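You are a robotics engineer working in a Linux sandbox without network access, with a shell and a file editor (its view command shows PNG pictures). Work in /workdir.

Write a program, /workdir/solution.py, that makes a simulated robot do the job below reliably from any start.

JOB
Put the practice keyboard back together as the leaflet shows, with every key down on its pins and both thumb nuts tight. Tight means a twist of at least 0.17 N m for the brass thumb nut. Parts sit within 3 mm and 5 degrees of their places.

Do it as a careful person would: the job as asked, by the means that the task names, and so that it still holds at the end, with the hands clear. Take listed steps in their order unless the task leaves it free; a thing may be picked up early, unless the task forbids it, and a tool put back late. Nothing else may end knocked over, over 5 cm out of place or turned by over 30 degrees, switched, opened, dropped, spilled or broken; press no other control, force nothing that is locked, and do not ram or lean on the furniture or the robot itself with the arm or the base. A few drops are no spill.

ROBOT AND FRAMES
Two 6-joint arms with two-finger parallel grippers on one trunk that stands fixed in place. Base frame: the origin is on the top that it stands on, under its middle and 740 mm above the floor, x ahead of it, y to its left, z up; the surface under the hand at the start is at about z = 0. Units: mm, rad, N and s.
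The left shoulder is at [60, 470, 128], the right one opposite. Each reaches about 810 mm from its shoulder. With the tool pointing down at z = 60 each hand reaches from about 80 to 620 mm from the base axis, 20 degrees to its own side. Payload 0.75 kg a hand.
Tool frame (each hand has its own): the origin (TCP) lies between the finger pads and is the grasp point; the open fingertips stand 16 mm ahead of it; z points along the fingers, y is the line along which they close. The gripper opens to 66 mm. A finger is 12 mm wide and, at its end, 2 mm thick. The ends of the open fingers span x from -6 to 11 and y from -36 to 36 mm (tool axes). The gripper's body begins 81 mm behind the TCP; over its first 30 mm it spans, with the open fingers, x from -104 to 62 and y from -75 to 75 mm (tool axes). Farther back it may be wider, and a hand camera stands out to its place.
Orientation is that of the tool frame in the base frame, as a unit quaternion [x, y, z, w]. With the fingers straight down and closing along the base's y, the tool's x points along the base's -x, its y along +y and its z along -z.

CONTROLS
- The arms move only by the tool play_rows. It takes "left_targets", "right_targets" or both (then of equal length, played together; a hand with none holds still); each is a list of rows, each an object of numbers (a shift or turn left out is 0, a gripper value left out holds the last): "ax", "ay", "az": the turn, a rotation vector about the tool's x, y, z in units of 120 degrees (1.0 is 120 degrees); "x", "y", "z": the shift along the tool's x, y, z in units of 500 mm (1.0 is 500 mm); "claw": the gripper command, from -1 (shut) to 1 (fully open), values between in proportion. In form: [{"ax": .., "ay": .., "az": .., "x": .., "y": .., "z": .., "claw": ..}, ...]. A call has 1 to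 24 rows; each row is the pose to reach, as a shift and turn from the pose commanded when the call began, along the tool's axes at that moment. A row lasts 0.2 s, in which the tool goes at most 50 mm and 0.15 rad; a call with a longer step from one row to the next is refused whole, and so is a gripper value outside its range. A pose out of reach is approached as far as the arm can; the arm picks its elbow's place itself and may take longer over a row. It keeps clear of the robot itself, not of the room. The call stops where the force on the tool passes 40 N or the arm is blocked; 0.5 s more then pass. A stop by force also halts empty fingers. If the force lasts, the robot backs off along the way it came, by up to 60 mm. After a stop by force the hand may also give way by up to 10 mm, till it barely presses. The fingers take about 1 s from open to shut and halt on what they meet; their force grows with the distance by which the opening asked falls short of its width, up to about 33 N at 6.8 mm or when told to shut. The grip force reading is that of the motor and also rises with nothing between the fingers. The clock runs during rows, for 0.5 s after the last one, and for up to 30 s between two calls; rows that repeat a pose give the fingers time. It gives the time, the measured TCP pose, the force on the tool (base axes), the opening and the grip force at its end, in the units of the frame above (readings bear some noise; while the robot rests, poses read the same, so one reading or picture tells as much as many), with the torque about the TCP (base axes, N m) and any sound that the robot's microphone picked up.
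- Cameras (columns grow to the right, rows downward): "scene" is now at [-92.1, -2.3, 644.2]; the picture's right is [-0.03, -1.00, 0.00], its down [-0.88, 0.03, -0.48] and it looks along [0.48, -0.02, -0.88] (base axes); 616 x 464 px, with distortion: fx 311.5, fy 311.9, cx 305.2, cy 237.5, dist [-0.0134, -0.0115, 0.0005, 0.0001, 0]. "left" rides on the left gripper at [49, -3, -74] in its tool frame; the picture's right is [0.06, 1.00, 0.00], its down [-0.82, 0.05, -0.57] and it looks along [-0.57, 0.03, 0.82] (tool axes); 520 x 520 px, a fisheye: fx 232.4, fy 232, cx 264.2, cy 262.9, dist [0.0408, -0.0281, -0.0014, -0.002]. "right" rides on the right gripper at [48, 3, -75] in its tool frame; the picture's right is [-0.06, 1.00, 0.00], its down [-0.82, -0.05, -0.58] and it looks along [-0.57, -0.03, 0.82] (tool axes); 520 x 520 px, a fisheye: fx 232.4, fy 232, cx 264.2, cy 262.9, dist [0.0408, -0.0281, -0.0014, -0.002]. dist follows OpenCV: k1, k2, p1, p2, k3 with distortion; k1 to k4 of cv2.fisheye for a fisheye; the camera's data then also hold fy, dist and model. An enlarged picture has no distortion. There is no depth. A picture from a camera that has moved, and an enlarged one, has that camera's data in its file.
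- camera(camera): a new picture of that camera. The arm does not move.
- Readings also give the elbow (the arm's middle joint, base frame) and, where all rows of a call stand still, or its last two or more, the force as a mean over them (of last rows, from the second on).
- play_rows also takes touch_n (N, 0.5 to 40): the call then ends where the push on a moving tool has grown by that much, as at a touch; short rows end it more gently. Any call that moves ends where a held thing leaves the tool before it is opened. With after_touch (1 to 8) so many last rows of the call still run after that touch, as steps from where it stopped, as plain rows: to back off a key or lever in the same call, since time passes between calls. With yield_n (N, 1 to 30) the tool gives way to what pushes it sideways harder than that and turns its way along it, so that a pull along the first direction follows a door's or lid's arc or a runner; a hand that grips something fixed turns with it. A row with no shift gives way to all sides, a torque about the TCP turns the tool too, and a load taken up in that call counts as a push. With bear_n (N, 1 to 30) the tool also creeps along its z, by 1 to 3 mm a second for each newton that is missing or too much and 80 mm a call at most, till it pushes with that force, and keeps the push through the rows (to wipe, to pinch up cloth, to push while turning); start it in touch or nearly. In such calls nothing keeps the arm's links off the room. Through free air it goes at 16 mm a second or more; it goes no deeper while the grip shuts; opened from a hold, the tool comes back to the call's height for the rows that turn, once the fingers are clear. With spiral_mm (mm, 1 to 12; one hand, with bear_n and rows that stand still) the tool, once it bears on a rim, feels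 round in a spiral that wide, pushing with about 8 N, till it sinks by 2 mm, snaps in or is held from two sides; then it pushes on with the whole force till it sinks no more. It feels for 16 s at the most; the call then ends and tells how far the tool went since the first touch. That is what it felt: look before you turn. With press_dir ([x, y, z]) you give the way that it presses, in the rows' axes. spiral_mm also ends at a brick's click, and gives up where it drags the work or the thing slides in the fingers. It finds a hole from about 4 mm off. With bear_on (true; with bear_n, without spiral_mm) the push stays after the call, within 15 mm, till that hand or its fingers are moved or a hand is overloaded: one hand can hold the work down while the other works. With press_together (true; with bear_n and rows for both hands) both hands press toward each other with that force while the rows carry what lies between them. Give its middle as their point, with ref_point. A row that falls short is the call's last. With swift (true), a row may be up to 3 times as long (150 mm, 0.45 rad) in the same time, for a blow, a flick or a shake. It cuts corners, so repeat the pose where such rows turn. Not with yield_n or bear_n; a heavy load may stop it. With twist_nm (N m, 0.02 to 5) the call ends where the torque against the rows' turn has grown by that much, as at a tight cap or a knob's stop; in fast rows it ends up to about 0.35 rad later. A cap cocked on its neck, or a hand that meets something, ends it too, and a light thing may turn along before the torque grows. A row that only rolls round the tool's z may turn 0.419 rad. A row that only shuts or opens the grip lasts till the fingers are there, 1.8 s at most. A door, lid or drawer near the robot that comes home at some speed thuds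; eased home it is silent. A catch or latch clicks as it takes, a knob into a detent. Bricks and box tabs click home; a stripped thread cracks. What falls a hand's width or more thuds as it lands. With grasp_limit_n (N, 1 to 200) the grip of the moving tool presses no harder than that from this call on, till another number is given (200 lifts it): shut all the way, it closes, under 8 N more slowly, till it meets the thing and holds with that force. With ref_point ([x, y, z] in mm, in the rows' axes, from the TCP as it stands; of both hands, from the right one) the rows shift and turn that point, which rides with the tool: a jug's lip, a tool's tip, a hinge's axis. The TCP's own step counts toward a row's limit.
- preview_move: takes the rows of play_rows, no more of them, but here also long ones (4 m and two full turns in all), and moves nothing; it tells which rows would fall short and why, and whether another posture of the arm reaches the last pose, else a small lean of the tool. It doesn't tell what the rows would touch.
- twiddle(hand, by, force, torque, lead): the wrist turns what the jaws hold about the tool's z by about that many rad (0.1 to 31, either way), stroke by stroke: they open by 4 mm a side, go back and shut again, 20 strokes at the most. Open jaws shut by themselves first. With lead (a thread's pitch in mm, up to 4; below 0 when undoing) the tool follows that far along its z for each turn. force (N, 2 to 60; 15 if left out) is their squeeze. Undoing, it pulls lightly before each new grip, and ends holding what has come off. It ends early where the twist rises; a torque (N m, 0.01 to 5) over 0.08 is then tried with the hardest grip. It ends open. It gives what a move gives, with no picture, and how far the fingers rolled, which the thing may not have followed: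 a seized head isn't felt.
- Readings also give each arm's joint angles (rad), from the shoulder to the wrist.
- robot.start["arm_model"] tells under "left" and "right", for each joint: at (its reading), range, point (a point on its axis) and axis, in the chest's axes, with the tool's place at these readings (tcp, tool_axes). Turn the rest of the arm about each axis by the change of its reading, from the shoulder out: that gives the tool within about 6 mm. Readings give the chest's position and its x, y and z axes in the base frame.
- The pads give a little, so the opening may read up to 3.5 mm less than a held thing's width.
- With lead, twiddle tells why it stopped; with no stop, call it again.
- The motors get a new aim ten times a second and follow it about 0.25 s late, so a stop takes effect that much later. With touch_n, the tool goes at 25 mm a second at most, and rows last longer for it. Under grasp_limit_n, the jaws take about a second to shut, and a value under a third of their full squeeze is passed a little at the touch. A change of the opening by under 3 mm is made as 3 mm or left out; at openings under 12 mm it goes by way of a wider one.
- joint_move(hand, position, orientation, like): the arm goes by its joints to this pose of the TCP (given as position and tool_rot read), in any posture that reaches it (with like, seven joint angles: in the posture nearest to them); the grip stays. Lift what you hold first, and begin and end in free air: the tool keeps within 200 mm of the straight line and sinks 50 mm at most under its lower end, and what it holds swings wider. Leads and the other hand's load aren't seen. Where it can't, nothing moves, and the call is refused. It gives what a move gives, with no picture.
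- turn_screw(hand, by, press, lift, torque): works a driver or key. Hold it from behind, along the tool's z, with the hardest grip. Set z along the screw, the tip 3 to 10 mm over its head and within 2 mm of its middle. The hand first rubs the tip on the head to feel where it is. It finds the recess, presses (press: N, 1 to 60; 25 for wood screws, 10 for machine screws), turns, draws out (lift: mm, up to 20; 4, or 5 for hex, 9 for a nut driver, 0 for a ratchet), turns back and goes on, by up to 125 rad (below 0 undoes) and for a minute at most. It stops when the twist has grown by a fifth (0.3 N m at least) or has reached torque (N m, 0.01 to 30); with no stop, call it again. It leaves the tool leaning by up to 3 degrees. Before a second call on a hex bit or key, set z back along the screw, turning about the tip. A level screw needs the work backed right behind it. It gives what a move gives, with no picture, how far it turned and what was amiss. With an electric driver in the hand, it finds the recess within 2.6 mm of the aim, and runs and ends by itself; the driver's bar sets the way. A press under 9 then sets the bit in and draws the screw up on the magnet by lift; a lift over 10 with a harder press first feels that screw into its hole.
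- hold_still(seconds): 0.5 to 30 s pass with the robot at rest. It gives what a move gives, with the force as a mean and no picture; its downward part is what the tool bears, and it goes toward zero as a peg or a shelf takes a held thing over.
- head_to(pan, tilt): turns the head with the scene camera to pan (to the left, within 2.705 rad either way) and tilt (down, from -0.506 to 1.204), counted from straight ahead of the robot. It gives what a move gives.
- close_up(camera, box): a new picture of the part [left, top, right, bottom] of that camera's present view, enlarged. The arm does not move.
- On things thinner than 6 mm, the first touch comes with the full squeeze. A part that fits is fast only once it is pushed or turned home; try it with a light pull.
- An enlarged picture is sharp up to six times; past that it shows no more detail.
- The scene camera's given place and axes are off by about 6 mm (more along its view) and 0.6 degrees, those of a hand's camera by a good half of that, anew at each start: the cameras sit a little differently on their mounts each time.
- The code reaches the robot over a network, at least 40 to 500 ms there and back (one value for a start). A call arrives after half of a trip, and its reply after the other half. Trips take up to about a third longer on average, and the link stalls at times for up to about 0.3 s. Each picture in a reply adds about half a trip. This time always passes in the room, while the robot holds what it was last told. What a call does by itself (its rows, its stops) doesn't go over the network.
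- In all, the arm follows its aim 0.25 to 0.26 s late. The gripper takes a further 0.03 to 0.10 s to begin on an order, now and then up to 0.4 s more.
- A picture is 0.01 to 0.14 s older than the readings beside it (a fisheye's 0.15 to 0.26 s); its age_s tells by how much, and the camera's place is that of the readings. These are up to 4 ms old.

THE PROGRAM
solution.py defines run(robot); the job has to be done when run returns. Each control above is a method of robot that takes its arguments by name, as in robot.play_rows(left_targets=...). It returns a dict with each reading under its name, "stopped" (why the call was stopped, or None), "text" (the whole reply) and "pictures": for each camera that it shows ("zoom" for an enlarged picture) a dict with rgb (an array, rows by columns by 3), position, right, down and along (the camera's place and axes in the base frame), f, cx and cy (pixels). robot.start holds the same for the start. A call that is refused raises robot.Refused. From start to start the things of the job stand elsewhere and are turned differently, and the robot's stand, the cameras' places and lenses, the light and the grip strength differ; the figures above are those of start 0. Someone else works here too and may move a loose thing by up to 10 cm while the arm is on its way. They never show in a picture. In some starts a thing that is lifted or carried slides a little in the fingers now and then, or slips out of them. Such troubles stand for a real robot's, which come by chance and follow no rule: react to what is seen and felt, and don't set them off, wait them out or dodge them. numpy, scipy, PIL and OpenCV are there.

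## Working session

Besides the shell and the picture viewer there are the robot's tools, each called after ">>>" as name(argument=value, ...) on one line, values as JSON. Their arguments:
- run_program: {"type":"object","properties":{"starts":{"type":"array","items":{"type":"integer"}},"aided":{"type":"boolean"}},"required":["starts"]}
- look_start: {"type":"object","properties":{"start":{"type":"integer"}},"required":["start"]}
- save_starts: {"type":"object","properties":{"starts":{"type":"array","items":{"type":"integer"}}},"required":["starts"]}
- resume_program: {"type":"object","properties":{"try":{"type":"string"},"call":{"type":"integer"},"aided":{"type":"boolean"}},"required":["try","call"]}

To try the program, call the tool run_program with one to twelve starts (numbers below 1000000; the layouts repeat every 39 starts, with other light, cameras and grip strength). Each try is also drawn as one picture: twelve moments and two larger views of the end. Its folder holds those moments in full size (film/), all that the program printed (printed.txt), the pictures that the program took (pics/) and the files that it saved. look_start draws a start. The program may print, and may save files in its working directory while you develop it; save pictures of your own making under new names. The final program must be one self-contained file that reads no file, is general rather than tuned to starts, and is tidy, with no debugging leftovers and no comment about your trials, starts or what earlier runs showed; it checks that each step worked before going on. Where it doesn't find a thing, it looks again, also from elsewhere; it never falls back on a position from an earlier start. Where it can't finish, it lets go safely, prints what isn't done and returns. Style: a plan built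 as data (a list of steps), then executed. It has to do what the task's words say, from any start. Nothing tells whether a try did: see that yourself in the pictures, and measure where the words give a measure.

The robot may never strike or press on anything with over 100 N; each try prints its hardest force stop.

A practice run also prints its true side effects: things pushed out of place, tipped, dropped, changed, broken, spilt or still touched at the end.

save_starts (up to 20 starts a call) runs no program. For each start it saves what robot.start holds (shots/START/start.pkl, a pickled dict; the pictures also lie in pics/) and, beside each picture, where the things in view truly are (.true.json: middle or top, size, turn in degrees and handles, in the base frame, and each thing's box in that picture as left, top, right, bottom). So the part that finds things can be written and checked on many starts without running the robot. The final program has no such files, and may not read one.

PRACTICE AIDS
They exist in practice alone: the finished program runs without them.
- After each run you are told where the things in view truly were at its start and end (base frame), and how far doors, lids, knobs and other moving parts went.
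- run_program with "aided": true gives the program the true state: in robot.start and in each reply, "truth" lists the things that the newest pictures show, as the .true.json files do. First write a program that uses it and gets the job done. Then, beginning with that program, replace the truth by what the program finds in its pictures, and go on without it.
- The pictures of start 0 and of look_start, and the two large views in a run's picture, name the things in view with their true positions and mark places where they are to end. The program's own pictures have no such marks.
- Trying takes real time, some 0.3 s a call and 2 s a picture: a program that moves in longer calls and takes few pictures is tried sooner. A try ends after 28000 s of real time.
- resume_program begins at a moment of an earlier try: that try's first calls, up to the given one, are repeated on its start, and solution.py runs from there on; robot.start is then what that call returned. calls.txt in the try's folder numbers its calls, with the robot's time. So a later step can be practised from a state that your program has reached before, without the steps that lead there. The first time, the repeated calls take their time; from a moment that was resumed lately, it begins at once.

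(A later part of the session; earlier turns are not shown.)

```bash
cd /workdir; cat src/g_arm.py src/h_bench.py
```

```text
# ----------------------------------------------------------------- the arms

ERROR_SPREAD = np.r_[[0.04] * 6, 8, 8, spread(3.5, 0.4)]
# For each joint: how far it trails its command and how much that scatters, in rad, and its stiffness in N mm per rad.
FRICTION = np.array([5.8, 12.5, 8.8, 2.2, 2.5, 5.0]) / 1000
SCATTER = np.array([1.5, 2.2, 4.0, 2.0, 4.0, 2.8]) / 1000
STIFFNESS = np.array([150, 150, 90, 30, 30, 10]) * 1000.0
ASTRAY = 0.05


class Trouble(Exception):
    """Something went otherwise than planned; the step may be tried again."""


class Arm:
    """One arm: its readings, their calibrated errors, and moves that allow for the friction in its joints.

    q are the joint angles as read and aim those last commanded.  lag holds, for each joint, its offset from its
    command and its friction, as learned from the last moves.  Poses are true ones, in the bench's world.
    """

    def __init__(self, robot, side):
        self.robot, self.side, self.chain, self.other = robot, side, Chain(robot.start, side), None
        self._read(robot.start)
        self.mount = inv(self.chain.pose(self.q)) @ View(robot.start['pictures'][side]).T
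        self.errors, self.sightings = np.zeros(len(ERROR_SPREAD)), []
        self.lag = np.c_[np.zeros(6), FRICTION]
        self.lag_doubt = np.array([np.diag([0.004, 0.2 * f]) ** 2 for f in FRICTION])
        self.aim = self._command(self.q)

    def _read(self, reply):
        self.q, self.gap = self.chain.angles(reply), reply[self.side + '_finger_gap']
        self.reply = reply

    def _sag(self, q):
        """How far the joints hang below their command."""
        points = self.chain.forward(q)[1]
        return np.array([0, np.hypot(*(points[3] - points[1])[:2]) / 24000, np.hypot(*(points[3] - points[2])[:2]) / 30000, 0, 0, 0])

    def pose(self, q=None, errors=None):
        errors = self.errors if errors is None else errors
        return shifted(self.chain.pose((self.q if q is None else q) + errors[:6]), np.r_[errors[6:8], 0])

    def eye(self, q=None, errors=None):
        """The pose of the hand's camera."""
        errors = self.errors if errors is None else errors
        return self.pose(q, errors) @ nudged(self.mount, errors[8:], self.mount[:3, 3])

    def solve(self, T):
        """The readings at which the tool has this pose, or None beyond reach."""
        q = None if T is None else self.chain.solve(shifted(T, -np.r_[self.errors[6:8], 0]))
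        return None if q is None else (q - self.errors[:6] + np.pi) % (2 * np.pi) - np.pi

    def room(self, T):
        return self.chain.room(self.solve(T))

    def pointing(self, point, distance, tilt, roll, swing=0):
        """The pose that points at a point from a distance, with the roll joint at this angle; None beyond reach.

        The tool leans by tilt degrees toward the shoulder, or toward a bearing that is swing degrees from it.
        """
        R = turn(Z, heading(self.chain.shoulder - point) + swing) @ turn(Y, tilt) @ DOWN
        q = self.solve(backed(pose(point, R), distance))
        return None if q is None else self.pose(np.r_[q[:5], roll])

    def learn(self, eye, pivot):
        """Improves the errors of the joints, the base and the camera's mount with the camera's true pose just now."""
        self.sightings.append((self.q, eye, pivot))

        def misses(x):
            steps = [step_between(self.eye(q, x * ERROR_SPREAD), T, point) for q, T, point in self.sightings]
            return np.r_[(steps / spread(0.3, 0.12)).ravel(), x]

        result = least_squares(misses, self.errors / ERROR_SPREAD, loss='soft_l1', f_scale=2.0)
        self.errors = result.x * ERROR_SPREAD
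        log('learn', self.side, 'rms %.2f' % np.sqrt(np.mean(result.fun ** 2)), self.errors[:6] * 1000, self.errors[6:11], np.degrees(self.errors[11:]))  # dbg

    def _run(self, rows, **options):
        """Plays rows and tells why they were stopped, if they were; both arms then hold the poses that they read."""
        reply = self.robot.play_rows(**{self.side + '_targets': rows}, **options)
        for arm in (self, self.other):
            arm._read(reply)
            if reply['stopped']:
                arm._take_aim(arm.q - 0.2 * arm._sag(arm.q))
        if reply['stopped']:  # dbg
            log('STOP', self.side, self.reply['stopped'], self.reply[self.side + '_ft_force'], self.gap)  # dbg
        return reply['stopped']

    def _take_aim(self, aim):
        """Notes a command that is only roughly known."""
        self.aim, self.lag[:, 0] = aim, 0
        self.lag_doubt += np.diag([0.005, 0]) ** 2

    def _command(self, q):
        return q - self._sag(q) - self.lag[:, 0]

    def play(self, aims):
        """Plays these joint commands, with as many rows between them as their distance needs."""
        path = [self.aim]
        for aim in aims:
            start, count = path[-1], 0
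            while True:
                count += 1
                steps = np.linspace(start, aim, count + 1)
                poses = [self.chain.pose(q) for q in steps]
                if all(np.all(np.array(apart(a, b)) < (40, 8)) for a, b in zip(poses, poses[1:])):
                    break
                count += count // 3
            path += list(steps[1:])
        for done in range(1, len(path), 24):
            origin, rows = inv(self.chain.pose(self.aim)), []
            for aim in path[done:done + 24]:
                D = origin @ self.chain.pose(aim)
                values = np.r_[D[:3, 3] / 500, turn_vector(D[:3, :3]) / np.radians(120)]
                rows.append(dict(zip(('x', 'y', 'z', 'ax', 'ay', 'az'), values.tolist())))
            if why := self._run(rows):
                raise Trouble(f'the {self.side} arm was stopped: {why}')
            self.aim = aim

    def follow(self, path):
        """Goes roughly through these joint angles, in free air; ending far off, it has lost track of its command."""
        self.play([self._command(q) for q in (*path, path[-1])])
        self.lag_doubt += np.diag([0.003, 0.0005]) ** 2
        log('  follow', self.side, ((self.q - path[-1]) * 1000).round())  # dbg
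        if np.abs(self.q - path[-1]).max() > ASTRAY:
            self._take_aim(self.q - self._sag(self.q))
            self.play([self._command(path[-1])] * 2)
            log('  ASTRAY', self.side, ((self.q - path[-1]) * 1000).round())  # dbg

    def reach(self, T):
        q = self.solve(T)
        if self.chain.room(q) < 0:
            raise Trouble(f'a pose is out of the reach of the {self.side} arm')
        return q

    def glide(self, T, press=None):
        """Goes to T in a straight line; each joint that has to move first takes up its friction.

        Where the tool may be in touch, press is the force in N with which it is to bear down.
        """
        start = self.pose()
        shares = np.linspace(0, 1, int(apart(start, T)[0] / 6) + 3)
        path = [self.q] + [self.reach(blend(start, T, share)) for share in (*shares[1:], 1)]
        way = np.sign(path[-1] - self.q) * (np.abs(path[-1] - self.q) > SCATTER / 2)
        lead = way * self.lag[:, 1] - (press or 0) * self.chain.jacobian(self.q)[1][2] / STIFFNESS
        self.play([self._command(q) + lead for q in path])
        if press is None:
            self._note_lag(way, np.clip(self.q - path[-1], -3 * SCATTER, 3 * SCATTER))
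        log('  glide', self.side, press, step_between(T, self.pose()) * [1, 1, 1, 57.3, 57.3, 57.3], ((self.q - path[-1]) * 1000).round(), 'F', self.reply[self.side + '_ft_force'])  # dbg

    def _note_lag(self, way, miss):
        """A Kalman update of each joint's offset and friction, from how far it missed its goal when going this way."""
        effect = np.c_[np.abs(way), -way]
        shared = np.einsum('jab,jb->ja', self.lag_doubt, effect)
        gain = shared / (np.sum(shared * effect, 1) + SCATTER ** 2)[:, None]
        self.lag += gain * miss[:, None]
        self.lag_doubt += np.diag([0.0005, 0.0001]) ** 2 - gain[:, :, None] * shared[:, None, :]

    def bear_down(self, force):
        """Stays where it is, and bears down with this force in N."""
        self.play([self._command(self.q) - force * self.chain.jacobian(self.q)[1][2] / STIFFNESS])

    @property
    def rolled(self):
        """How far the tool is told to turn about its z, the way that tightens a nut."""
        return -self.chain.sign * self.aim[5]

    @property
    def twist(self):
        return self.reply[self.side + '_wrist_torque'][2]

    @property
    def squeeze(self):
        return self.reply[self.side + '_grasp_force']

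    def roll(self, by, step, **options):
        """Turns the tool about its z in rows of up to this step; tells whether it was stopped on the way."""
        count = int(abs(by) / step) + 1
        for done in range(0, count, 24):
            angles = by / count * np.arange(1, min(24, count - done) + 1)
            if self._run([{'az': angle / np.radians(120)} for angle in angles.tolist()], **options):
                return True
            self.aim = self.aim - self.chain.sign * angles[-1] * np.eye(6)[5]
        return False

    def grip(self, gap):
        """Opens the fingers to this gap, or shuts them with all their force."""
        claw = float(np.clip(2 * gap / OPEN - 1, -1, 1))
        self._run([{'claw': claw}] * 3)
        log('  grip', self.side, round(gap, 1), self.gap, self.reply[self.side + '_grasp_force'], self.reply['stopped'])  # dbg


# ---------------------------------------------------------------- the bench

TRAVEL_HEIGHT = 120.0
GAZES = (dict(pan=0, tilt=0.98), dict(pan=0.12, tilt=0.9), dict(pan=-0.12, tilt=1.05))
MAT_AT, LEAFLET_AT = pose((-65, 0, 0)), pose((128, 0, 0))


class Part:
    """A part and what is known of it: it lies somewhere, is in a hand, or sits in the frame.

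    at is its pose in the world, in its holder's tool frame or, once it has a place, in the key frame.
    """

    def __init__(self, bench, kind):
        self.bench, self.kind = bench, kind
        self.at = self.holder = self.place = None
        self.width, self.losses, self.last_seen, self.doubted = 0.0, 0, None, False

    def _base(self):
        return self.holder.pose() if self.holder else self.bench.frame if self.place else np.eye(4)

    @property
    def T(self):
        return self._base() @ self.at

    @property
    def body(self):
        return self.kind.shape, self.T

    @property
    def middle(self):
        return apply(self.T, self.kind.shape.middle)

    def put(self, T, holder=None, place=None):
        self.holder, self.place = holder, place
        self.at = None if T is None else inv(self._base()) @ T

    def move(self, motion):
        self.put(motion @ self.T, self.holder, self.place)

    def lose(self):
        self.last_seen, self.losses = self.middle, self.losses + 1
        self.put(None)


class Bench:
    """The robot's picture of the table, with the ways to look at it and to move about over it."""

    def __init__(self, robot):
        self.robot = robot
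        left, right = self.arms = [Arm(robot, side) for side in ('left', 'right')]
        left.other, right.other = right, left
        self.parts = [Part(self, place.kind) for place in PLACES]
        self.frame, self.head, self.scene_error = None, None, np.eye(4)
        self.fixtures, self.gazes = [(STAND, np.eye(4))], list(GAZES)

    def held_by(self, arm):
        return next((part for part in self.parts if part.holder is arm), None)

    def seated(self, place):
        return next((part for part in self.parts if part.place is place), None)

    def missing(self, kind=None):
        return [part for part in self.parts if part.at is None and kind in (None, part.kind)]

    def keyboard(self, without=None):
        """The frame and the parts that sit in it."""
        if self.frame is None:
            return []
        return [(FRAME, self.frame)] + [part.body for part in self.parts if part.place and part is not without]

    def surroundings(self, without=None):
        return self.fixtures + [part.body for part in self.parts if part.at is not None and not part.place and part is not without]

    def world(self, without=None):
        return self.keyboard(without) + self.surroundings(without)

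    def grippers(self, *arms):
        return [body for arm in arms or self.arms for body in gripper(arm.pose(), arm.gap)]

    # ---- pictures

    def look(self, arm):
        view = View(self.robot.camera(camera=arm.side)['pictures'][arm.side])
        view.T, view.grippers = arm.eye(), self.grippers()
        return view

    def peer(self, point):
        """An empty hand's view of a point, past its fingers and from as nearly straight above as the arm can reach."""
        arm = self.arms[int(point[1] < 0)]
        self.park(arm.other)
        beyond = (point + 50 * unit(point - arm.chain.shoulder)) * [1, 1, 0]
        for drawn, tilt in product(np.arange(0, 1, 0.1), (0, 15, 30)):
            T = arm.pointing(beyond * (1 - drawn) + drawn * np.array([300, 150 * arm.chain.sign, 0]), 160, tilt, 0)
            if arm.room(T) > 0.1 and clearance(apply(T, gripper_skin(OPEN)), self.world()) > 20:
                break
        self.travel(arm, T)
        arm.grip(OPEN)
        return self.look(arm)

    def overview(self):
        """The work area as the head camera sees it, enlarged, with the hands out of the way."""
        for arm in self.arms:
            self.park(arm)
        self.robot.head_to(**self.gazes[0])
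        self.head = whole = View(self.robot.camera(camera='scene')['pictures']['scene'])
        outline = whole.project([(x, y, 0) for x in WORK_AREA[0] for y in (*WORK_AREA[1], 0)])
        low, high = np.maximum(outline.min(0), 0), np.minimum(outline.max(0), whole.size)
        size = (high - low) / [3, 2]
        boxes = [np.r_[np.maximum(low + size * cell - 8, 0), np.minimum(low + size * np.add(cell, 1) + 8, whole.size)]
                 for cell in np.ndindex(3, 2)]
        view = mosaic([self.robot.close_up(camera='scene', box=box.tolist())['pictures']['zoom'] for box in boxes])
        view.T, view.grippers = self.scene_error @ view.T, self.grippers()
        return view

    def _register(self, view, doubt, without):
        """The motion that lays the keyboard on a picture of it, or None if it isn't made out there."""
        pivot, keyboard = apply(self.frame, FRAME.middle), self.keyboard(without)
        rest = self.surroundings() + ([without.body] if without and without.place else [])
        rough = best_fit([view], keyboard, rest, doubt, pivot, 0.5, 4)
        if rough.score < 0.3:
            log('register failed %.2f' % rough.score)  # dbg
            keep('frame', view, self.world())  # dbg
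            return None
        frame, *seated = ((shape, rough.motion @ T) for shape, T in keyboard)
        fine = fit([view], [frame], seated + rest, spread(0.7, 0.3), pivot, searches=0, reaches=(3, 2, 2))
        log('  frame %.2f %.2f' % (rough.score, fine.score), fine.count, step_between(np.eye(4), fine.motion @ rough.motion, pivot) * [1, 1, 1, 57.3, 57.3, 57.3])  # dbg
        return fine.motion @ rough.motion

    def sight_frame(self, view, without=None):
        """Measures the frame's pose anew from a picture."""
        for doubt in (spread(1.5, 0.4), spread((5, 5, 2), (0.5, 0.5, 1.5))):
            if (motion := self._register(view, doubt, without)) is not None:
                self.frame = motion @ self.frame
                return
        raise Trouble('the frame is not where it was')

    def find_frame(self, view):
        """Finds the frame again, in ever wider rings round where it was."""
        pivot, rest = apply(self.frame, FRAME.middle), self.surroundings()
        for count in range(60):
            start = pose(16 * np.sqrt(count) * turn(Z, 137.5 * count)[0])
            result = fit([view], [(shape, start @ T) for shape, T in self.keyboard()], rest, spread((8, 8, 1), (0.2, 0.2, 3)),
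                         apply(start, pivot), searches=3, limit=400)
            if result.score > 0.4:
                self.frame = result.motion @ start @ self.frame
                return self.sight_frame(view)
        raise Trouble('the frame was not found again')

    def glance(self, without=None):
        """A list with the head camera's enlarged view of the keyboard, set right by the frame; empty if that fails."""
        outline = self.head.project(apply(self.frame, np.vstack([FRAME.corners, FRAME.corners + 25 * Z])))
        box = np.r_[np.maximum(outline.min(0) - 3, 0), np.minimum(outline.max(0) + 3, self.head.size)]
        view = View(self.robot.close_up(camera='scene', box=box.tolist())['pictures']['zoom'])
        view.T, view.grippers = self.scene_error @ view.T, self.grippers()
        motion = self._register(view, spread(1.5, 0.4), without)
        if motion is None:
            return []
        view.T = inv(motion) @ view.T
        return [view]

    def sight(self, views, part, doubt, tries=3):
        """Measures a part's pose anew from pictures; gives the share of its edges that were found."""
        result = best_fit(views, [part.body], self.world(part), doubt, part.middle, 0.55, tries)
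        log('  sight', part.kind.name, '%.2f' % result.score, result.count, step_between(np.eye(4), result.motion, part.middle) * [1, 1, 1, 57.3, 57.3, 57.3])  # dbg
        if result.score > 0.33:
            part.move(result.motion)
        for view in views:  # dbg
            keep('sight', view, [part.body] + self.world(part))  # dbg
        return result.score

    # ---- moving about

    def skin(self, arm):
        """Points all over a hand and what it holds, in its tool frame."""
        part = self.held_by(arm)
        return np.vstack([gripper_skin(arm.gap)] + ([apply(part.at, part.kind.skin)] if part else []))

    def _raised(self, arm, q, height):
        """Joint angles like q, with the hand and its load at least this high, drawn in as far as that needs."""
        T = arm.pose(q)
        T = shifted(T, max(0, height - apply(T, self.skin(arm))[:, 2].min()) * Z)
        inward = unit((arm.chain.shoulder - T[:3, 3]) * [1, 1, 0])
        for drawn in range(0, 200, 10):
            raised = arm.solve(shifted(T, drawn * inward))
            if raised is not None and raised[2] > min(q[2], arm.chain.crook + 0.35):
                raised[[3, 5]] += 2 * np.pi * np.rint((q - raised)[[3, 5]] / (2 * np.pi))
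                return np.clip(raised, *(arm.chain.range + [0.05, -0.05]).T)
        return q

    def _margin(self, arm, path, skin, bodies):
        """The least clearance along a path, beyond what is wanted there; less is wanted close to its ends."""
        poses = [arm.pose(q) for a, b in zip(path, path[1:]) for q in np.linspace(a, b, int(np.abs(b - a).max() / 0.07) + 4)]
        found = np.array([clearance(apply(T, skin), bodies) for T in poses])
        ends = [found[end] - 2 + 0.15 * np.array([np.sum(apart(T, poses[end])) for T in poses]) for end in (0, -1)]
        return np.min(found - np.minimum(np.minimum(*ends), 18))

    def travel(self, arm, T):
        """Takes a hand to about this pose by a way that keeps it and its load clear of everything."""
        goal = arm.reach(T)
        skin, bodies = self.skin(arm), self.world(self.held_by(arm)) + self.grippers(arm.other)
        paths = [[]] if np.all(np.array(apart(arm.pose(), T)) < (90, 40)) and np.abs(goal - arm.q).max() < 1 else []
        aside = arm.solve(pose((260, 330 * arm.chain.sign, 260), DOWN))
        for height in TRAVEL_HEIGHT + np.array([0, 50, 110]):
            out, back = self._raised(arm, arm.q, height), self._raised(arm, goal, height)
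            paths += [[out, back], [out, np.r_[aside[:5], out[5]], np.r_[aside[:5], back[5]], back]]
        best = -np.inf, None
        for via in paths:
            best = max(best, (self._margin(arm, [arm.q, *via, goal], skin, bodies), via), key=first)
            if best[0] >= 0:
                break
        log('  travel', arm.side, T[:3, 3].round(), 'via', len(best[1]), 'margin %.1f' % best[0], 'q', goal)  # dbg
        arm.follow([*best[1], goal])

    def park(self, arm):
        T = pose((280, 470 * arm.chain.sign, 280), DOWN)
        if apart(arm.pose(), T)[0] > 40:
            self.travel(arm, T)
```

```bash
cd /workdir; cat src/j_skills.py
```

```text
# ------------------------------------------------------------------- skills

IN_HAND = spread(1.5, 1.5)
# Views of the frame for calibrating an arm: bearing from the frame's middle, counted from the shoulder's; the tool's
# tilt and its roll joint in degrees; its distance in mm.
CALIBRATION_VIEWS = ((0, 40, 20, 230), (35, 35, -50, 190), (-35, 30, -120, 170), (0, 20, -60, 140), (-30, 45, 60, 170),
                     (20, 30, 130, 150), (0, 60, 0, 330), (45, 50, 70, 260), (-20, 40, -140, 130), (10, 35, 150, 200))
LOOKOUTS = [np.array([x, y, 0.0]) for x in (400, 170) for y in (280, -280, 0)]


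def survey(bench):
    """Finds the frame, the mat and the parts, and corrects the head camera's pose by the first two."""
    view = bench.overview()
    given = view.T
    T, merit = Finder(view, bench.fixtures).find(KEY_FRAME, UPRIGHT, 8)
    if merit < 0.15:
        raise Trouble('the frame was not found')
    frame = pose(T[:3, 3] * [1, 1, 0], turn(Z, heading(T[:3, 0])))
    view.T = frame @ inv(T) @ view.T
    mat, leaflet, pivot = frame @ MAT_AT, (LEAFLET, frame @ LEAFLET_AT), frame[:3, 3]
    result = best_fit([view], [(FRAME, frame)], [(MAT, mat), leaflet], spread(4, 0.5), pivot, 0.55, 4)
    if result.score < 0.35:
        raise Trouble('the frame was not made out clearly')
    view.T = inv(result.motion) @ view.T
    mat = best_fit([view], [(MAT, mat)], [(FRAME, frame)], spread((5, 5, 0.1), (0.02, 0.02, 1)), pivot, 0.5, 4).motion @ mat
    view.T = inv(fit([view], [(FRAME, frame), (MAT, mat)], [leaflet], spread(3, 0.3), pivot).motion) @ view.T
    bench.frame, bench.scene_error = frame, view.T @ inv(given)
    bench.fixtures += [(MAT, mat), (TRAY, mat), leaflet]
    log('frame', frame[:3, 3], heading(frame[:3, 0]), merit, result.score)  # dbg
    search(bench, view, bench.parts)


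def search(bench, view, parts):
    """Looks for these parts in a view: for those that lie upright, then any way up or, if lost, however they fell."""
    finder = Finder(view, bench.world())
    for thorough, part in product((False, True), parts):
        if part.at is None:
            lies = (FALLEN if part.losses else FLAT) if thorough else UPRIGHT
            T, merit = finder.find(part.kind, lies, 12 if thorough else 7, part.last_seen)
            if merit > (0.2 if thorough else 0.5):
                part.put(T)
                part.doubted = thorough or part.losses > 0
                finder.learn(*part.body)
                log('found', part.kind.name, '%.2f' % merit, part.middle.round(), T[2, :3])  # dbg
    keep('search', view, bench.world())  # dbg


def look_for(bench, kind=None):
    """Searches for missing parts with the head camera and with the hands'; with these first if a part is lost again."""
    missing = bench.missing(kind)
    spots = [part.last_seen for part in missing if part.losses] + LOOKOUTS
    looks = [partial(bench.peer, spot) for spot in spots]
    looks.insert(len(looks) if any(part.losses > 1 for part in missing) else 0, bench.overview)
    for look in looks:
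        if bench.missing(kind):
            search(bench, look(), missing)


def calibrate(bench, side):
    """Shows an arm's camera the frame from all round, and learns from that where the arm truly is."""
    arm = next(arm for arm in bench.arms if arm.side == side)
    middle = apply(bench.frame, FRAME.middle)
    for swing, tilt, roll, distance in CALIBRATION_VIEWS:
        T = arm.pointing(middle, distance, tilt, np.radians(roll), swing * arm.chain.sign)
        if strain(arm, [T]) == np.inf or clearance(apply(T, gripper_skin(OPEN + 30)) - 20 * Z, bench.world()) < 20:
            continue
        bench.travel(arm, T)
        view = bench.look(arm)
        doubt = spread(*((12, 2.5), (5, 1.2), (3, 0.7))[min(len(arm.sightings), 2)])
        known = [body for body in bench.world() if body[0].owner is not None]
        rough = best_fit([view], known, [], doubt, apply(view.T, 100 * Z), 0.35, 10)
        view.T = inv(rough.motion) @ view.T
        frame, *rest = bench.world()
        fine = best_fit([view], [frame], rest, spread(1.5, 0.5), middle, 0.5, 2)
        view.T = inv(fine.motion) @ view.T
        log('calib', side, (swing, tilt, roll, distance), '%.2f %.2f' % (rough.score, fine.score), fine.count, step_between(arm.eye(), view.T, middle) * [1, 1, 1, 57.3, 57.3, 57.3])  # dbg
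        keep('calib', view, bench.world())  # dbg
        if fine.score > 0.42:
            arm.learn(view.T, middle)
    if len(arm.sightings) < 4:
        raise Trouble(f'the {side} arm could not be calibrated')
    bench.park(arm)


def approach_gap(bench, part, leg):
    """The widest opening, up to the usual one, with which the fingers pass what lies beside the part."""
    T, bodies = taking_pose(part, leg), bench.world(part)
    gaps = leg.grasp.width + np.array([SPARE_GAP, 13, 9])
    return next((gap for gap in gaps if room_beside(apply(T, gripper_skin(gap)), bodies) > 3), leg.grasp.width + 6)


def reconsider(bench, view, part):
    """Weighs in a close view whether a part doesn't lie otherwise than it seemed: on another face, or end for end."""
    finder = Finder(view, bench.world(part))
    merit = finder.judge(part.kind, part.T, spread(1, 0.7))[1]
    T, rival = finder.find(part.kind, FLAT, 5, part.middle) if merit < SURE else (None, 0.0)
    log('  reconsider', part.kind.name, '%.2f %.2f' % (merit, rival), T is not None and T[2, :3])  # dbg
    if rival > max(1.2 * merit, 0.3):
        part.put(T)


def take(bench, part, leg):
    """Looks closely at a part and grips it; gives up early if it isn't where the leg was planned for."""
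    arm, giver, planned = leg.arm, part.holder, part.T
    bench.travel(arm, backed(taking_pose(part, leg), 65))
    arm.grip(leg.grasp.width + 35)
    view = bench.look(arm)
    if bench.sight([view], part, spread(4, 2) if giver else spread((4, 4, 1.5), (1, 1, 2)), 4) < 0.4:
        if giver:
            raise Trouble(f'the {part.kind.name} is not seen in the other hand')
        return part.lose()
    if not giver:
        if part.doubted:
            reconsider(bench, view, part)
        if np.any(np.array(apart(planned, part.T)) > (12, 8)):
            return
    arm.grip(approach_gap(bench, part, leg))
    for distance in (35, 24):
        arm.glide(backed(taking_pose(part, leg), distance))
    if bench.sight([bench.look(arm)], part, spread(1.5, 1)) < 0.35:
        arm.glide(backed(arm.pose(), 45))
        return
    for distance in (16, 4):
        arm.glide(backed(taking_pose(part, leg), distance))
    arm.glide(taking_pose(part, leg), press=0)
    arm.grip(0)
    if not -4.5 < arm.gap - leg.grasp.width < 2:
        arm.grip(approach_gap(bench, part, leg))
        arm.glide(backed(arm.pose(), 45))
        if not giver:
            part.lose()
        raise Trouble(f'the fingers missed the {part.kind.name}')
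    part.put(arm.pose() @ inv(leg.grasp.tool), arm)
    part.width = leg.grasp.width
    if giver:
        giver.grip(giver.gap + SPARE_GAP)
        giver.glide(backed(giver.pose(), 50))
        bench.park(giver)
    else:
        arm.glide(shifted(arm.pose(), 42 * Z))
    check_hold(bench, part, [bench.look(arm)])


def slipped(bench, part):
    """Whether a held part has left the fingers; it is then looked for in the place that it was over, or anywhere."""
    if part.holder.gap > part.width - 4.5:
        return False
    for place in PLACES:
        seat = bench.frame @ place.pose
        over = np.linalg.norm((apply(seat, place.kind.shape.middle) - part.middle)[:2]) < 6
        if over and place.kind is part.kind and not bench.seated(place):
            part.put(seat, place=place)
            return True
    part.lose()
    return True


def seen_in_hand(bench, part, views):
    """Measures how a part lies in the hand, where it may have slid or swung; tells whether it was made out."""
    before, best = part.at, (0.36, None)
    if bench.sight(views, part, IN_HAND) > 0.4:
        return True
    for swing, slide in product((0, 12, -12, 25, -25, 45, -45), (0, 9, -9)):
        part.at = nudged(before, np.r_[slide * X, np.radians(swing) * Y], TIP - 5 * Z)
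        score = bench.sight(views, part, spread((4, 1.5, 4), (2, 6, 2)), 2) - 0.002 * (abs(swing) + abs(slide))
        best = max(best, (score, part.at), key=first)
        if score > 0.55:
            break
    part.at = before if best[1] is None else best[1]
    return best[1] is not None


def check_hold(bench, part, views):
    if slipped(bench, part):
        raise Trouble(f'the {part.kind.name} slipped out of the hand')
    if not seen_in_hand(bench, part, views):
        raise Trouble(f'the {part.kind.name} is not made out in the hand')


def set_down(bench, part):
    """Lays a held part on the freest spot of the mat, and lets go of it."""
    arm, kind, bodies = part.holder, part.kind, bench.world(part)
    faces = [face @ alike[:3, :3] for face, alike in product(ANY_FACE, kind.alike)]
    rest = min(faces, key=lambda R: R[2] @ part.at[2, :3])
    skin = np.vstack([gripper_skin(part.width + SPARE_GAP), apply(part.at, kind.skin)])
    others, options = [body for body in bodies if body[0] is not MAT], []
    for x, y, yaw in product(range(-190, 60, 30), range(150, 390, 20), range(0, 360, 45)):
        R = turn(Z, yaw) @ rest
        spot = apply(bench.frame, (x, y * arm.chain.sign, MAT_TOP - (kind.skin @ R[2]).min()))
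        tool = pose(spot - R @ kind.shape.middle * [1, 1, 0], R) @ inv(part.at)
        if (cost := strain(arm, [tool, shifted(tool, 60 * Z)])) < np.inf:
            options.append((cost - clearance(apply(tool, skin) + 25 * Z, [(shape, shifted(T, 25 * Z)) for shape, T in others]), tool))
    if not options:
        raise Trouble(f"the {kind.name} can't be set down")
    tool = min(options, key=first)[1]
    bench.travel(arm, shifted(tool, 60 * Z))
    for height in (45, 32, 22, 14, 7, 1):
        arm.glide(shifted(tool, height * Z), press=0)
        if arm.pose()[2, 3] > tool[2, 3] + height + 8:
            break
    arm.grip(part.width + SPARE_GAP)
    part.put(tool @ part.at)
    part.doubted = True
    arm.glide(shifted(arm.pose(), 45 * Z))


def make_room(bench, part):
    """Slides a hemmed-in part to and fro under shut fingertips, so that it pushes the loose parts beside it away."""
    points, options = apply(part.T, part.kind.shape.skin(2)), []
    for arm, grasp in product(bench.arms, grasps_of(part.kind)):
        T = part.T @ grasp.tool
        tip = apply(T, TIP)
        if T[2, 2] < -0.8:
            T = shifted(T, (points[np.linalg.norm((points - tip)[:, :2], axis=1) < 7, 2].max(initial=0) - tip[2]) * Z)
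            if room_beside(apply(T, gripper_skin(0)), bench.world(part)) > 1:
                options.append((grasp.cost + strain(arm, [T, shifted(T, 45 * Z)]), arm, T))
    cost, arm, T = min(options, key=first, default=(np.inf, None, None))
    if cost == np.inf:
        return
    across, firm = unit(T[:3, 1] * [1, 1, 0]), bench.keyboard() + bench.fixtures
    slack = min(room_beside(points, firm), 2) - 0.5
    ends = [side * next(s for s in (16, 12, 8, 4, 0) if room_beside(points + side * s * across, firm) > slack) for side in (1, -1)]
    log('  make room', part.kind.name, arm.side, T[:3, 3].round(), ends)  # dbg
    bench.park(arm.other)
    bench.travel(arm, shifted(T, 45 * Z))
    before = part.middle
    bench.sight([bench.look(arm)], part, spread((4, 4, 1.5), (1, 1, 2)))
    T = shifted(T, part.middle - before)
    arm.grip(0)
    for height in (20, 6):
        arm.glide(shifted(T, height * Z))
    for aside in (0, *ends, np.mean(ends)):
        arm.glide(shifted(T, aside * across), press=4)
    arm.glide(shifted(arm.pose(), 45 * Z))
    arm.grip(OPEN)


def fetch(bench, place):
    """Gets a part for this place into a hand that can seat it."""
    for _ in range(10):
        held = [part for part in bench.parts if part.holder]
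        if not held:
            look_for(bench, place.kind)
        loose = [part for part in bench.parts if part.kind is place.kind and part.at is not None and not part.place]
        cost, legs, part = min(((*route(bench, part, place), part) for part in held or loose), key=first, default=(np.inf, [], None))
        log('route', place.name, '%.1f' % cost, [(leg.arm.side, apply(leg.grasp.tool, TIP).round(), leg.grasp.tool[:3, 2].round(1), leg.tilt) for leg in legs])  # dbg
        if held and cost == np.inf:
            set_down(bench, part)
        elif cost == np.inf:
            for part in loose:
                if part.doubted:
                    make_room(bench, part)
                part.lose()
            raise Trouble(f'no {place.kind.name} was found that can be brought to its place')
        elif not held:
            bench.park(legs[0].arm.other)
            take(bench, part, legs[0])
        elif len(legs) > 1:
            bench.travel(part.holder, legs[1].meeting @ inv(part.at))
            take(bench, part, legs[1])
        else:
            return part
    raise Trouble(f'the {place.kind.name} was not got hold of')


def withdraw(bench):
    """Draws the hands back from whatever they are close to: upward with a part, else with the fingers a little open."""
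    for arm in bench.arms:
        part = bench.held_by(arm)
        if part:
            arm.grip(0)
        holds = part and not slipped(bench, part)
        start, others = arm.pose(), bench.world(part) + bench.grippers(arm.other)
        if clearance(apply(start, bench.skin(arm)), others) < 20:
            if not holds and arm.squeeze > 3:
                arm.grip(arm.gap + RELEASE_GAP + 2)
            ways = [shifted(start, distance * (Z if holds else -start[:3, 2])) for distance in (45, 30, 15)]
            arm.glide(next((T for T in ways if arm.room(T) > 0.03), start))


def recover(bench, afresh):
    """Frees the hands after trouble and looks at everything again; afresh sets down what is held."""
    withdraw(bench)
    if bench.frame is None:
        bench.gazes.append(bench.gazes.pop(0))
        return
    view = bench.overview()
    bench.find_frame(view)
    for part in bench.parts:
        if part.at is not None and not part.place and not part.holder:
            if bench.sight([view], part, spread((2, 2, 1), (1, 1, 1.5))) < 0.3:
                part.lose()
    search(bench, view, bench.missing())
    for part in bench.parts:
        if part.holder and (afresh or not seen_in_hand(bench, part, [bench.look(part.holder)])):
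            set_down(bench, part)
```

```bash
cd /workdir; cat src/jk_seat.py src/jl_nut.py src/k_plan.py
```

```text
# ------------------------------------------------------------------ seating

# Sideways offsets in mm at which a part that stands on its pins is tried, from the middle outward.
FEELING = [0.45 * np.sqrt(k) * turn(Z, 137.5 * k)[0] for k in range(18)]
SEATED = 3.0


def misses(T, seat, place):
    """How far the points where a part at T meets its guides are from where they are on this seat."""
    guides = apply(inv(seat) @ place.pose, place.guides)
    return apply(T, guides) - apply(seat, guides)


class Seating:
    """The way of a held part down to its seat; heights count from there."""

    def __init__(self, bench, part, place):
        self.bench, self.part, self.place, self.arm = bench, part, place, part.holder
        cost, self.seat = seating(bench, self.arm, part, holding(part), place, {})
        if cost == np.inf:
            raise Trouble(f"the {part.kind.name} can't be seated as it is held")

    def tool(self, height, aside=0):
        return shifted(self.bench.frame @ self.seat, height * Z + aside) @ inv(self.part.at)

    def misses(self):
        return misses(inv(self.bench.frame) @ self.part.T, self.seat, self.place)

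    @property
    def height(self):
        return self.misses()[:, 2].max()

    @property
    def aside(self):
        return np.linalg.norm(self.misses()[:, :2], axis=1).max()

    def look(self):
        view = self.bench.look(self.arm)
        self.bench.sight_frame(view)
        check_hold(self.bench, self.part, [view] + (self.bench.glance() if len(self.part.kind.alike) > 1 else []))
        log(' seen', self.misses().ravel())  # dbg

    def go(self, height, aside=0, press=None):
        self.arm.glide(self.tool(height, aside), press)
        log(' at', '%.1f' % height, self.misses().ravel())  # dbg

    def rock(self, count, height, press):
        """One more push, a little to one side and, for a round part, with a twist."""
        if count and self.part.kind.round:
            self.seat = self.seat @ pose(R=turn(Z, 20 * (-1) ** count))
        self.go(height, FEELING[count], press)

    def line_up(self):
        """Comes down in ever shorter steps till the part is just over its guides."""
        entry, hover = self.place.entry, hover_height(self.place)
        self.bench.travel(self.arm, self.tool(hover + 18))
        self.look()
        self.go(hover + 10)
        self.go(hover + 4)
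        self.look()
        for height in np.arange(hover - 2, entry + 7, -6):
            self.go(height)
        for attempt in range(4):
            if attempt:
                self.go(entry + 11)
                self.go(entry + 7)
            self.go(entry + 4)
            self.go(entry + 2, press=0)
            if self.aside < self.place.play * (1 + 0.25 * attempt) or self.height < entry - 2:
                break

    def enter(self):
        """Gets the part onto its guides, feeling about with a light push if it comes to stand on them."""
        entry = self.place.entry
        self.go(entry - 4.5, press=0)
        for count in range(len(FEELING)):
            if self.height < entry - 2.5 or count % 5 == 1:
                self.look()
            if self.height < entry - 2.5:
                return
            if np.ptp(self.misses()[:, 2]) > 4:
                break
            self.rock(count, min(self.height, entry) - 1.5, self.place.press)
        self.give_up("didn't find its guides")

    def sink(self, to):
        """Goes down along the guides, rocking the part where it sticks."""
        stuck = 0
        while self.height > to + (2.5 if stuck > 1 else 1.2):
            before = self.height
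            self.rock(stuck, max(before - 9, to), self.place.press * min(stuck, 3) / 2)
            stuck += self.height > before - 1
            if stuck > 7:
                self.give_up('stuck on the way down')
        self.look()

    def give_up(self, why):
        self.go(hover_height(self.place) + 8, press=0)
        raise Trouble(f'the {self.part.kind.name} {why}')

    def let_go(self):
        self.arm.grip(self.part.width + RELEASE_GAP)
        self.part.put(self.bench.frame @ self.place.pose, place=self.place)
        self.arm.glide(shifted(self.arm.pose(), 22 * Z))
        self.arm.grip(50)


def inspect(bench, part, view):
    """How far in mm a part that was let go is seen from its place; infinite if it isn't made out there."""
    place = part.place
    bench.sight_frame(view, without=part)
    views = [view] + bench.glance(part)
    for doubt in (spread((0.7, 0.7, 3), (0.7, 1.5, 0.7)), spread((3, 3, 12), (4, 6, 2))):
        part.at = place.pose
        score = bench.sight(views, part, doubt)
        log(' SEATED', place.name, '%.2f' % score, misses(part.at, place.pose, place).ravel())  # dbg
        if score > 0.38:
            off = misses(part.at, place.pose, place)
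            return max(off[:, 2].max(), np.linalg.norm(off[:, :2], axis=1).max())
    return np.inf


def fit_part(bench, place):
    """Seats a part and sees that it sits; one that doesn't is taken up again where the fingers can get at it."""
    part, off = bench.seated(place), np.inf
    if part is None:
        part = fetch(bench, place)
        way = Seating(bench, part, place)
        way.line_up()
        way.enter()
        way.sink(release_height(bench, part, way.tool(0), part.width))
        way.let_go()
        off = inspect(bench, part, bench.look(way.arm))
    if off > SEATED:
        off = inspect(bench, part, bench.peer(part.middle))
    if off == np.inf:
        part.lose()
        raise Trouble(f'the {part.kind.name} is not seen in its place')
    if off > SEATED:
        part.put(part.T)
        if route(bench, part, place)[0] < np.inf:
            raise Trouble(f'the {part.kind.name} is {off:.0f} mm off its place')
        part.put(part.T, place=place)
        print(f'the {place.name} seems to sit {off:.0f} mm off, and is out of reach there')
    else:
        part.at = place.pose


# --------------------------------------------------------------- tightening

# Half a stroke in rad and the thread's pitch in mm; the twist in N m that a nut gets, and the least that will do
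# where the fingers slide round it under that; the force in N with which the other hand holds the frame down.
STROKE, LEAD, FULL_TWIST, ENOUGH_TWIST, HOLD_DOWN = 2.7, 1.0, 0.28, 0.22, 6.0


def hold_frame(bench, arm):
    """Sets a hand's fingertips on the cheek at its side, so that the frame neither slides nor turns along."""

    def tool(above):
        spot = apply(bench.frame, (CHEEK_X, SIDE_Y * arm.chain.sign, BASE_TOP + CHEEK.bounds[1, 2] + above))
        return arm.pointing(spot, TIP[2] + 1.5, 22, arm.chain.sign * STROKE)

    bench.travel(arm, tool(40))
    bench.sight_frame(bench.look(arm))
    arm.grip(0)
    for above in (22, 12, 5):
        arm.glide(tool(above))
    arm.glide(tool(0), press=HOLD_DOWN)
    if apart(arm.pose(), tool(0))[0] > 6:
        raise Trouble(f'the {arm.side} hand missed the cheek')


class Screwing:
    """Runs a nut down its stud, stroke by stroke; its height counts from the rail."""

    def __init__(self, bench, place):
        self.bench, self.place, self.nut = bench, place, bench.seated(place)
        self.arm = bench.arms[int(place.pose[1, 3] < 0)]
        self.idle_twists, self.wanted = [0.06], FULL_TWIST

    @property
    def height(self):
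        return self.nut.at[2, 3] - self.place.pose[2, 3] + THREAD

    def tool(self, above=0.0):
        """The tool's pose over the nut at the start of a stroke, as upright as the arm's reach allows."""
        head = apply(self.nut.T, NUT_HEAD) + above * Z
        for tilt in np.arange(0, 20, 0.5):
            T = self.arm.pointing(head, TIP[2] - 2, tilt, self.arm.chain.sign * STROKE)
            if self.arm.room(T) > 0.3:
                return T
        raise Trouble(f'the {self.place.name} is out of reach')

    def look(self):
        view = self.bench.look(self.arm)
        self.bench.sight_frame(view, without=self.nut)
        if self.bench.sight([view] + self.bench.glance(self.nut), self.nut, spread((0.7, 0.7, 1.5), 0.5)) < 0.3:
            raise Trouble(f'the {self.place.name} is not made out on its stud')
        self.nut.at = shifted(self.place.pose, (self.height - THREAD) * Z)
        log(' NUT %.2f' % self.height, step_between(self.tool(), self.arm.pose()) * [1, 1, 1, 57.3, 57.3, 57.3], self.bench.frame[:3, 3])  # dbg

    def come_down(self):
        self.bench.travel(self.arm, self.tool(45))
        self.arm.grip(NUT_WIDTH + 14)
        self.arm.glide(self.tool(30))
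        self.look()
        self.arm.glide(self.tool(18))
        self.arm.glide(self.tool(9))

    def grip(self, squash):
        """Takes the nut, with the fingers at its head and the hand on its axis; they shut by squash mm more than it allows."""
        for attempt in range(4):
            off = apply(inv(self.arm.pose()), self.tool()[:3, 3])
            if np.all(np.abs(off) < np.array([1.2, 2.0, 2.5]) * (2 if attempt == 3 else 1)):
                break
            if attempt == 3:
                raise Trouble(f"the hand doesn't get to the {self.place.name}")
            if off[2] < 4:
                self.arm.glide(self.tool(5))
            self.arm.glide(self.tool())
        self.arm.grip(NUT_WIDTH - squash)
        self.check_grip()
        self.arm.bear_down(3 if self.height > THREAD - 1.2 else 0)

    def check_grip(self):
        if self.arm.squeeze < 3 or self.arm.gap < NUT_WIDTH - 4.5:
            raise Trouble(f'the fingers lost the {self.place.name}')

    def release(self):
        self.arm.bear_down(0)
        self.arm.grip(NUT_WIDTH + 11)

    def pull_up(self):
        """Turns on in small steps with the hardest grip, as long as the nut resists; tells whether it got tight."""
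        self.arm.grip(0)
        twists, friction = [0.0], np.median(self.idle_twists)
        while self.arm.rolled < STROKE + 0.25 and len(twists) < 18:
            self.arm.roll(0.02, 0.03)
            self.check_grip()
            twists.append(self.arm.twist - friction)
            log('  pull %.3f %.2f' % (self.arm.rolled, twists[-1]), self.arm.gap)  # dbg
            if sum(twists[-3:]) / 3 > self.wanted:
                return True
            if len(twists) > 4 and np.mean(twists[-2:]) < 0.08:
                break
        if max(twists) > ENOUGH_TWIST:
            self.wanted = max(self.wanted - 0.02, ENOUGH_TWIST)
        return False

    def stroke(self, careful):
        """One stroke, slow and with a firm grip if the nut may come to sit; tells whether it got tight."""
        self.grip(6 if careful else 3.5)
        stopped = self.arm.roll(STROKE - self.arm.rolled, 0.12 if careful else 0.4, twist_nm=0.12)
        log('  stroke', stopped, '%.2f' % self.arm.rolled, self.arm.twist, self.arm.gap, self.arm.squeeze, self.arm.reply[self.arm.side + '_ft_force'])  # dbg
        self.check_grip()
        if stopped:
            self.arm.other.bear_down(HOLD_DOWN)
        log('  helper', self.arm.other.pose()[:3, 3], self.arm.reply[self.arm.other.side + '_ft_force'])  # dbg
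        return (stopped or self.arm.twist > 0.19) and self.pull_up()

    def run_down(self):
        """Strokes till the nut is tight; one that binds while still high is backed off."""
        least = self.height
        for _ in range(16):
            tight = self.stroke(careful=least < 2.4)
            run = LEAD * (self.arm.rolled + STROKE) / (2 * np.pi)
            if tight and self.height - run > 2.5:
                self.arm.roll(-STROKE - self.arm.rolled, 0.2)
                tight, run = False, 0.0
            self.release()
            self.nut.at = shifted(self.nut.at, -min(run, self.height) * Z)
            if tight:
                return
            self.arm.roll(-STROKE - self.arm.rolled, 0.4)
            self.idle_twists.append(-self.arm.twist)
            self.look()
            least = min(least - run, self.height)
        raise Trouble(f"the {self.place.name} doesn't get tight")


def tighten(bench, place):
    work = Screwing(bench, place)
    helper = work.arm.other
    hold_frame(bench, helper)
    work.come_down()
    work.run_down()
    work.arm.grip(OPEN)
    work.arm.glide(shifted(backed(work.arm.pose(), 25), 8 * unit(work.arm.chain.shoulder - work.nut.middle)))
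    helper.glide(shifted(helper.pose(), 35 * Z))
    helper.grip(OPEN)
    work.look()
    if work.height > 2:
        raise Trouble(f'the {place.name} is not down on the rail')


# ----------------------------------------------------------------- the plan

Step = namedtuple('Step', 'what action arguments')

PLAN = [Step('finding the frame and the parts', survey, ()),
        *(Step(f'calibrating the {side} arm', calibrate, (side,)) for side in ('left', 'right')),
        Step('looking for parts that were not seen', look_for, ()),
        *(Step(f'seating the {place.name}', fit_part, (place,)) for place in PLACES),
        *(Step(f'tightening the {place.name}', tighten, (place,)) for place in NUT_PLACES)]
ATTEMPTS = 8


def worked(what, action, *arguments):
    """Runs an action, and tells whether it went well; if not, it prints why."""
    try:
        action(*arguments)
    except Exception as trouble:
        print(f'{what}: {trouble}')
        log('TROUBLE', what, repr(trouble), '' if isinstance(trouble, Trouble) else traceback.format_exc())  # dbg
        return False
    return True


def carry_out(bench, step):
    for attempt in range(ATTEMPTS):
        dump(bench, step)  # dbg
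        log('==', step.what, 't', max(arm.reply['t'] for arm in bench.arms), 'call', bench.robot.n)  # dbg
        if worked(step.what, step.action, bench, *step.arguments):
            return True
        worked('looking again', recover, bench, attempt % 2 == 1)
    return False


def clear_hands(bench):
    for part in bench.parts:
        if part.holder:
            set_down(bench, part)
    for arm in bench.arms:
        bench.park(arm)


def run(robot):
    robot = Counted(robot)  # dbg
    bench = Bench(robot) if not RESUME else resumed(robot)  # dbg
    bench = Bench(robot)  # fin
    for index, step in enumerate(PLAN):
        if skip(bench, step):  # dbg
            continue  # dbg
        if not carry_out(bench, step):
            print('Not done:', '; '.join(left.what for left in PLAN[index:]))
            break
    else:
        print('The keyboard is together and both thumb nuts are tight.')
    any(worked('clearing the hands', clear_hands, bench) for _ in range(3))
```

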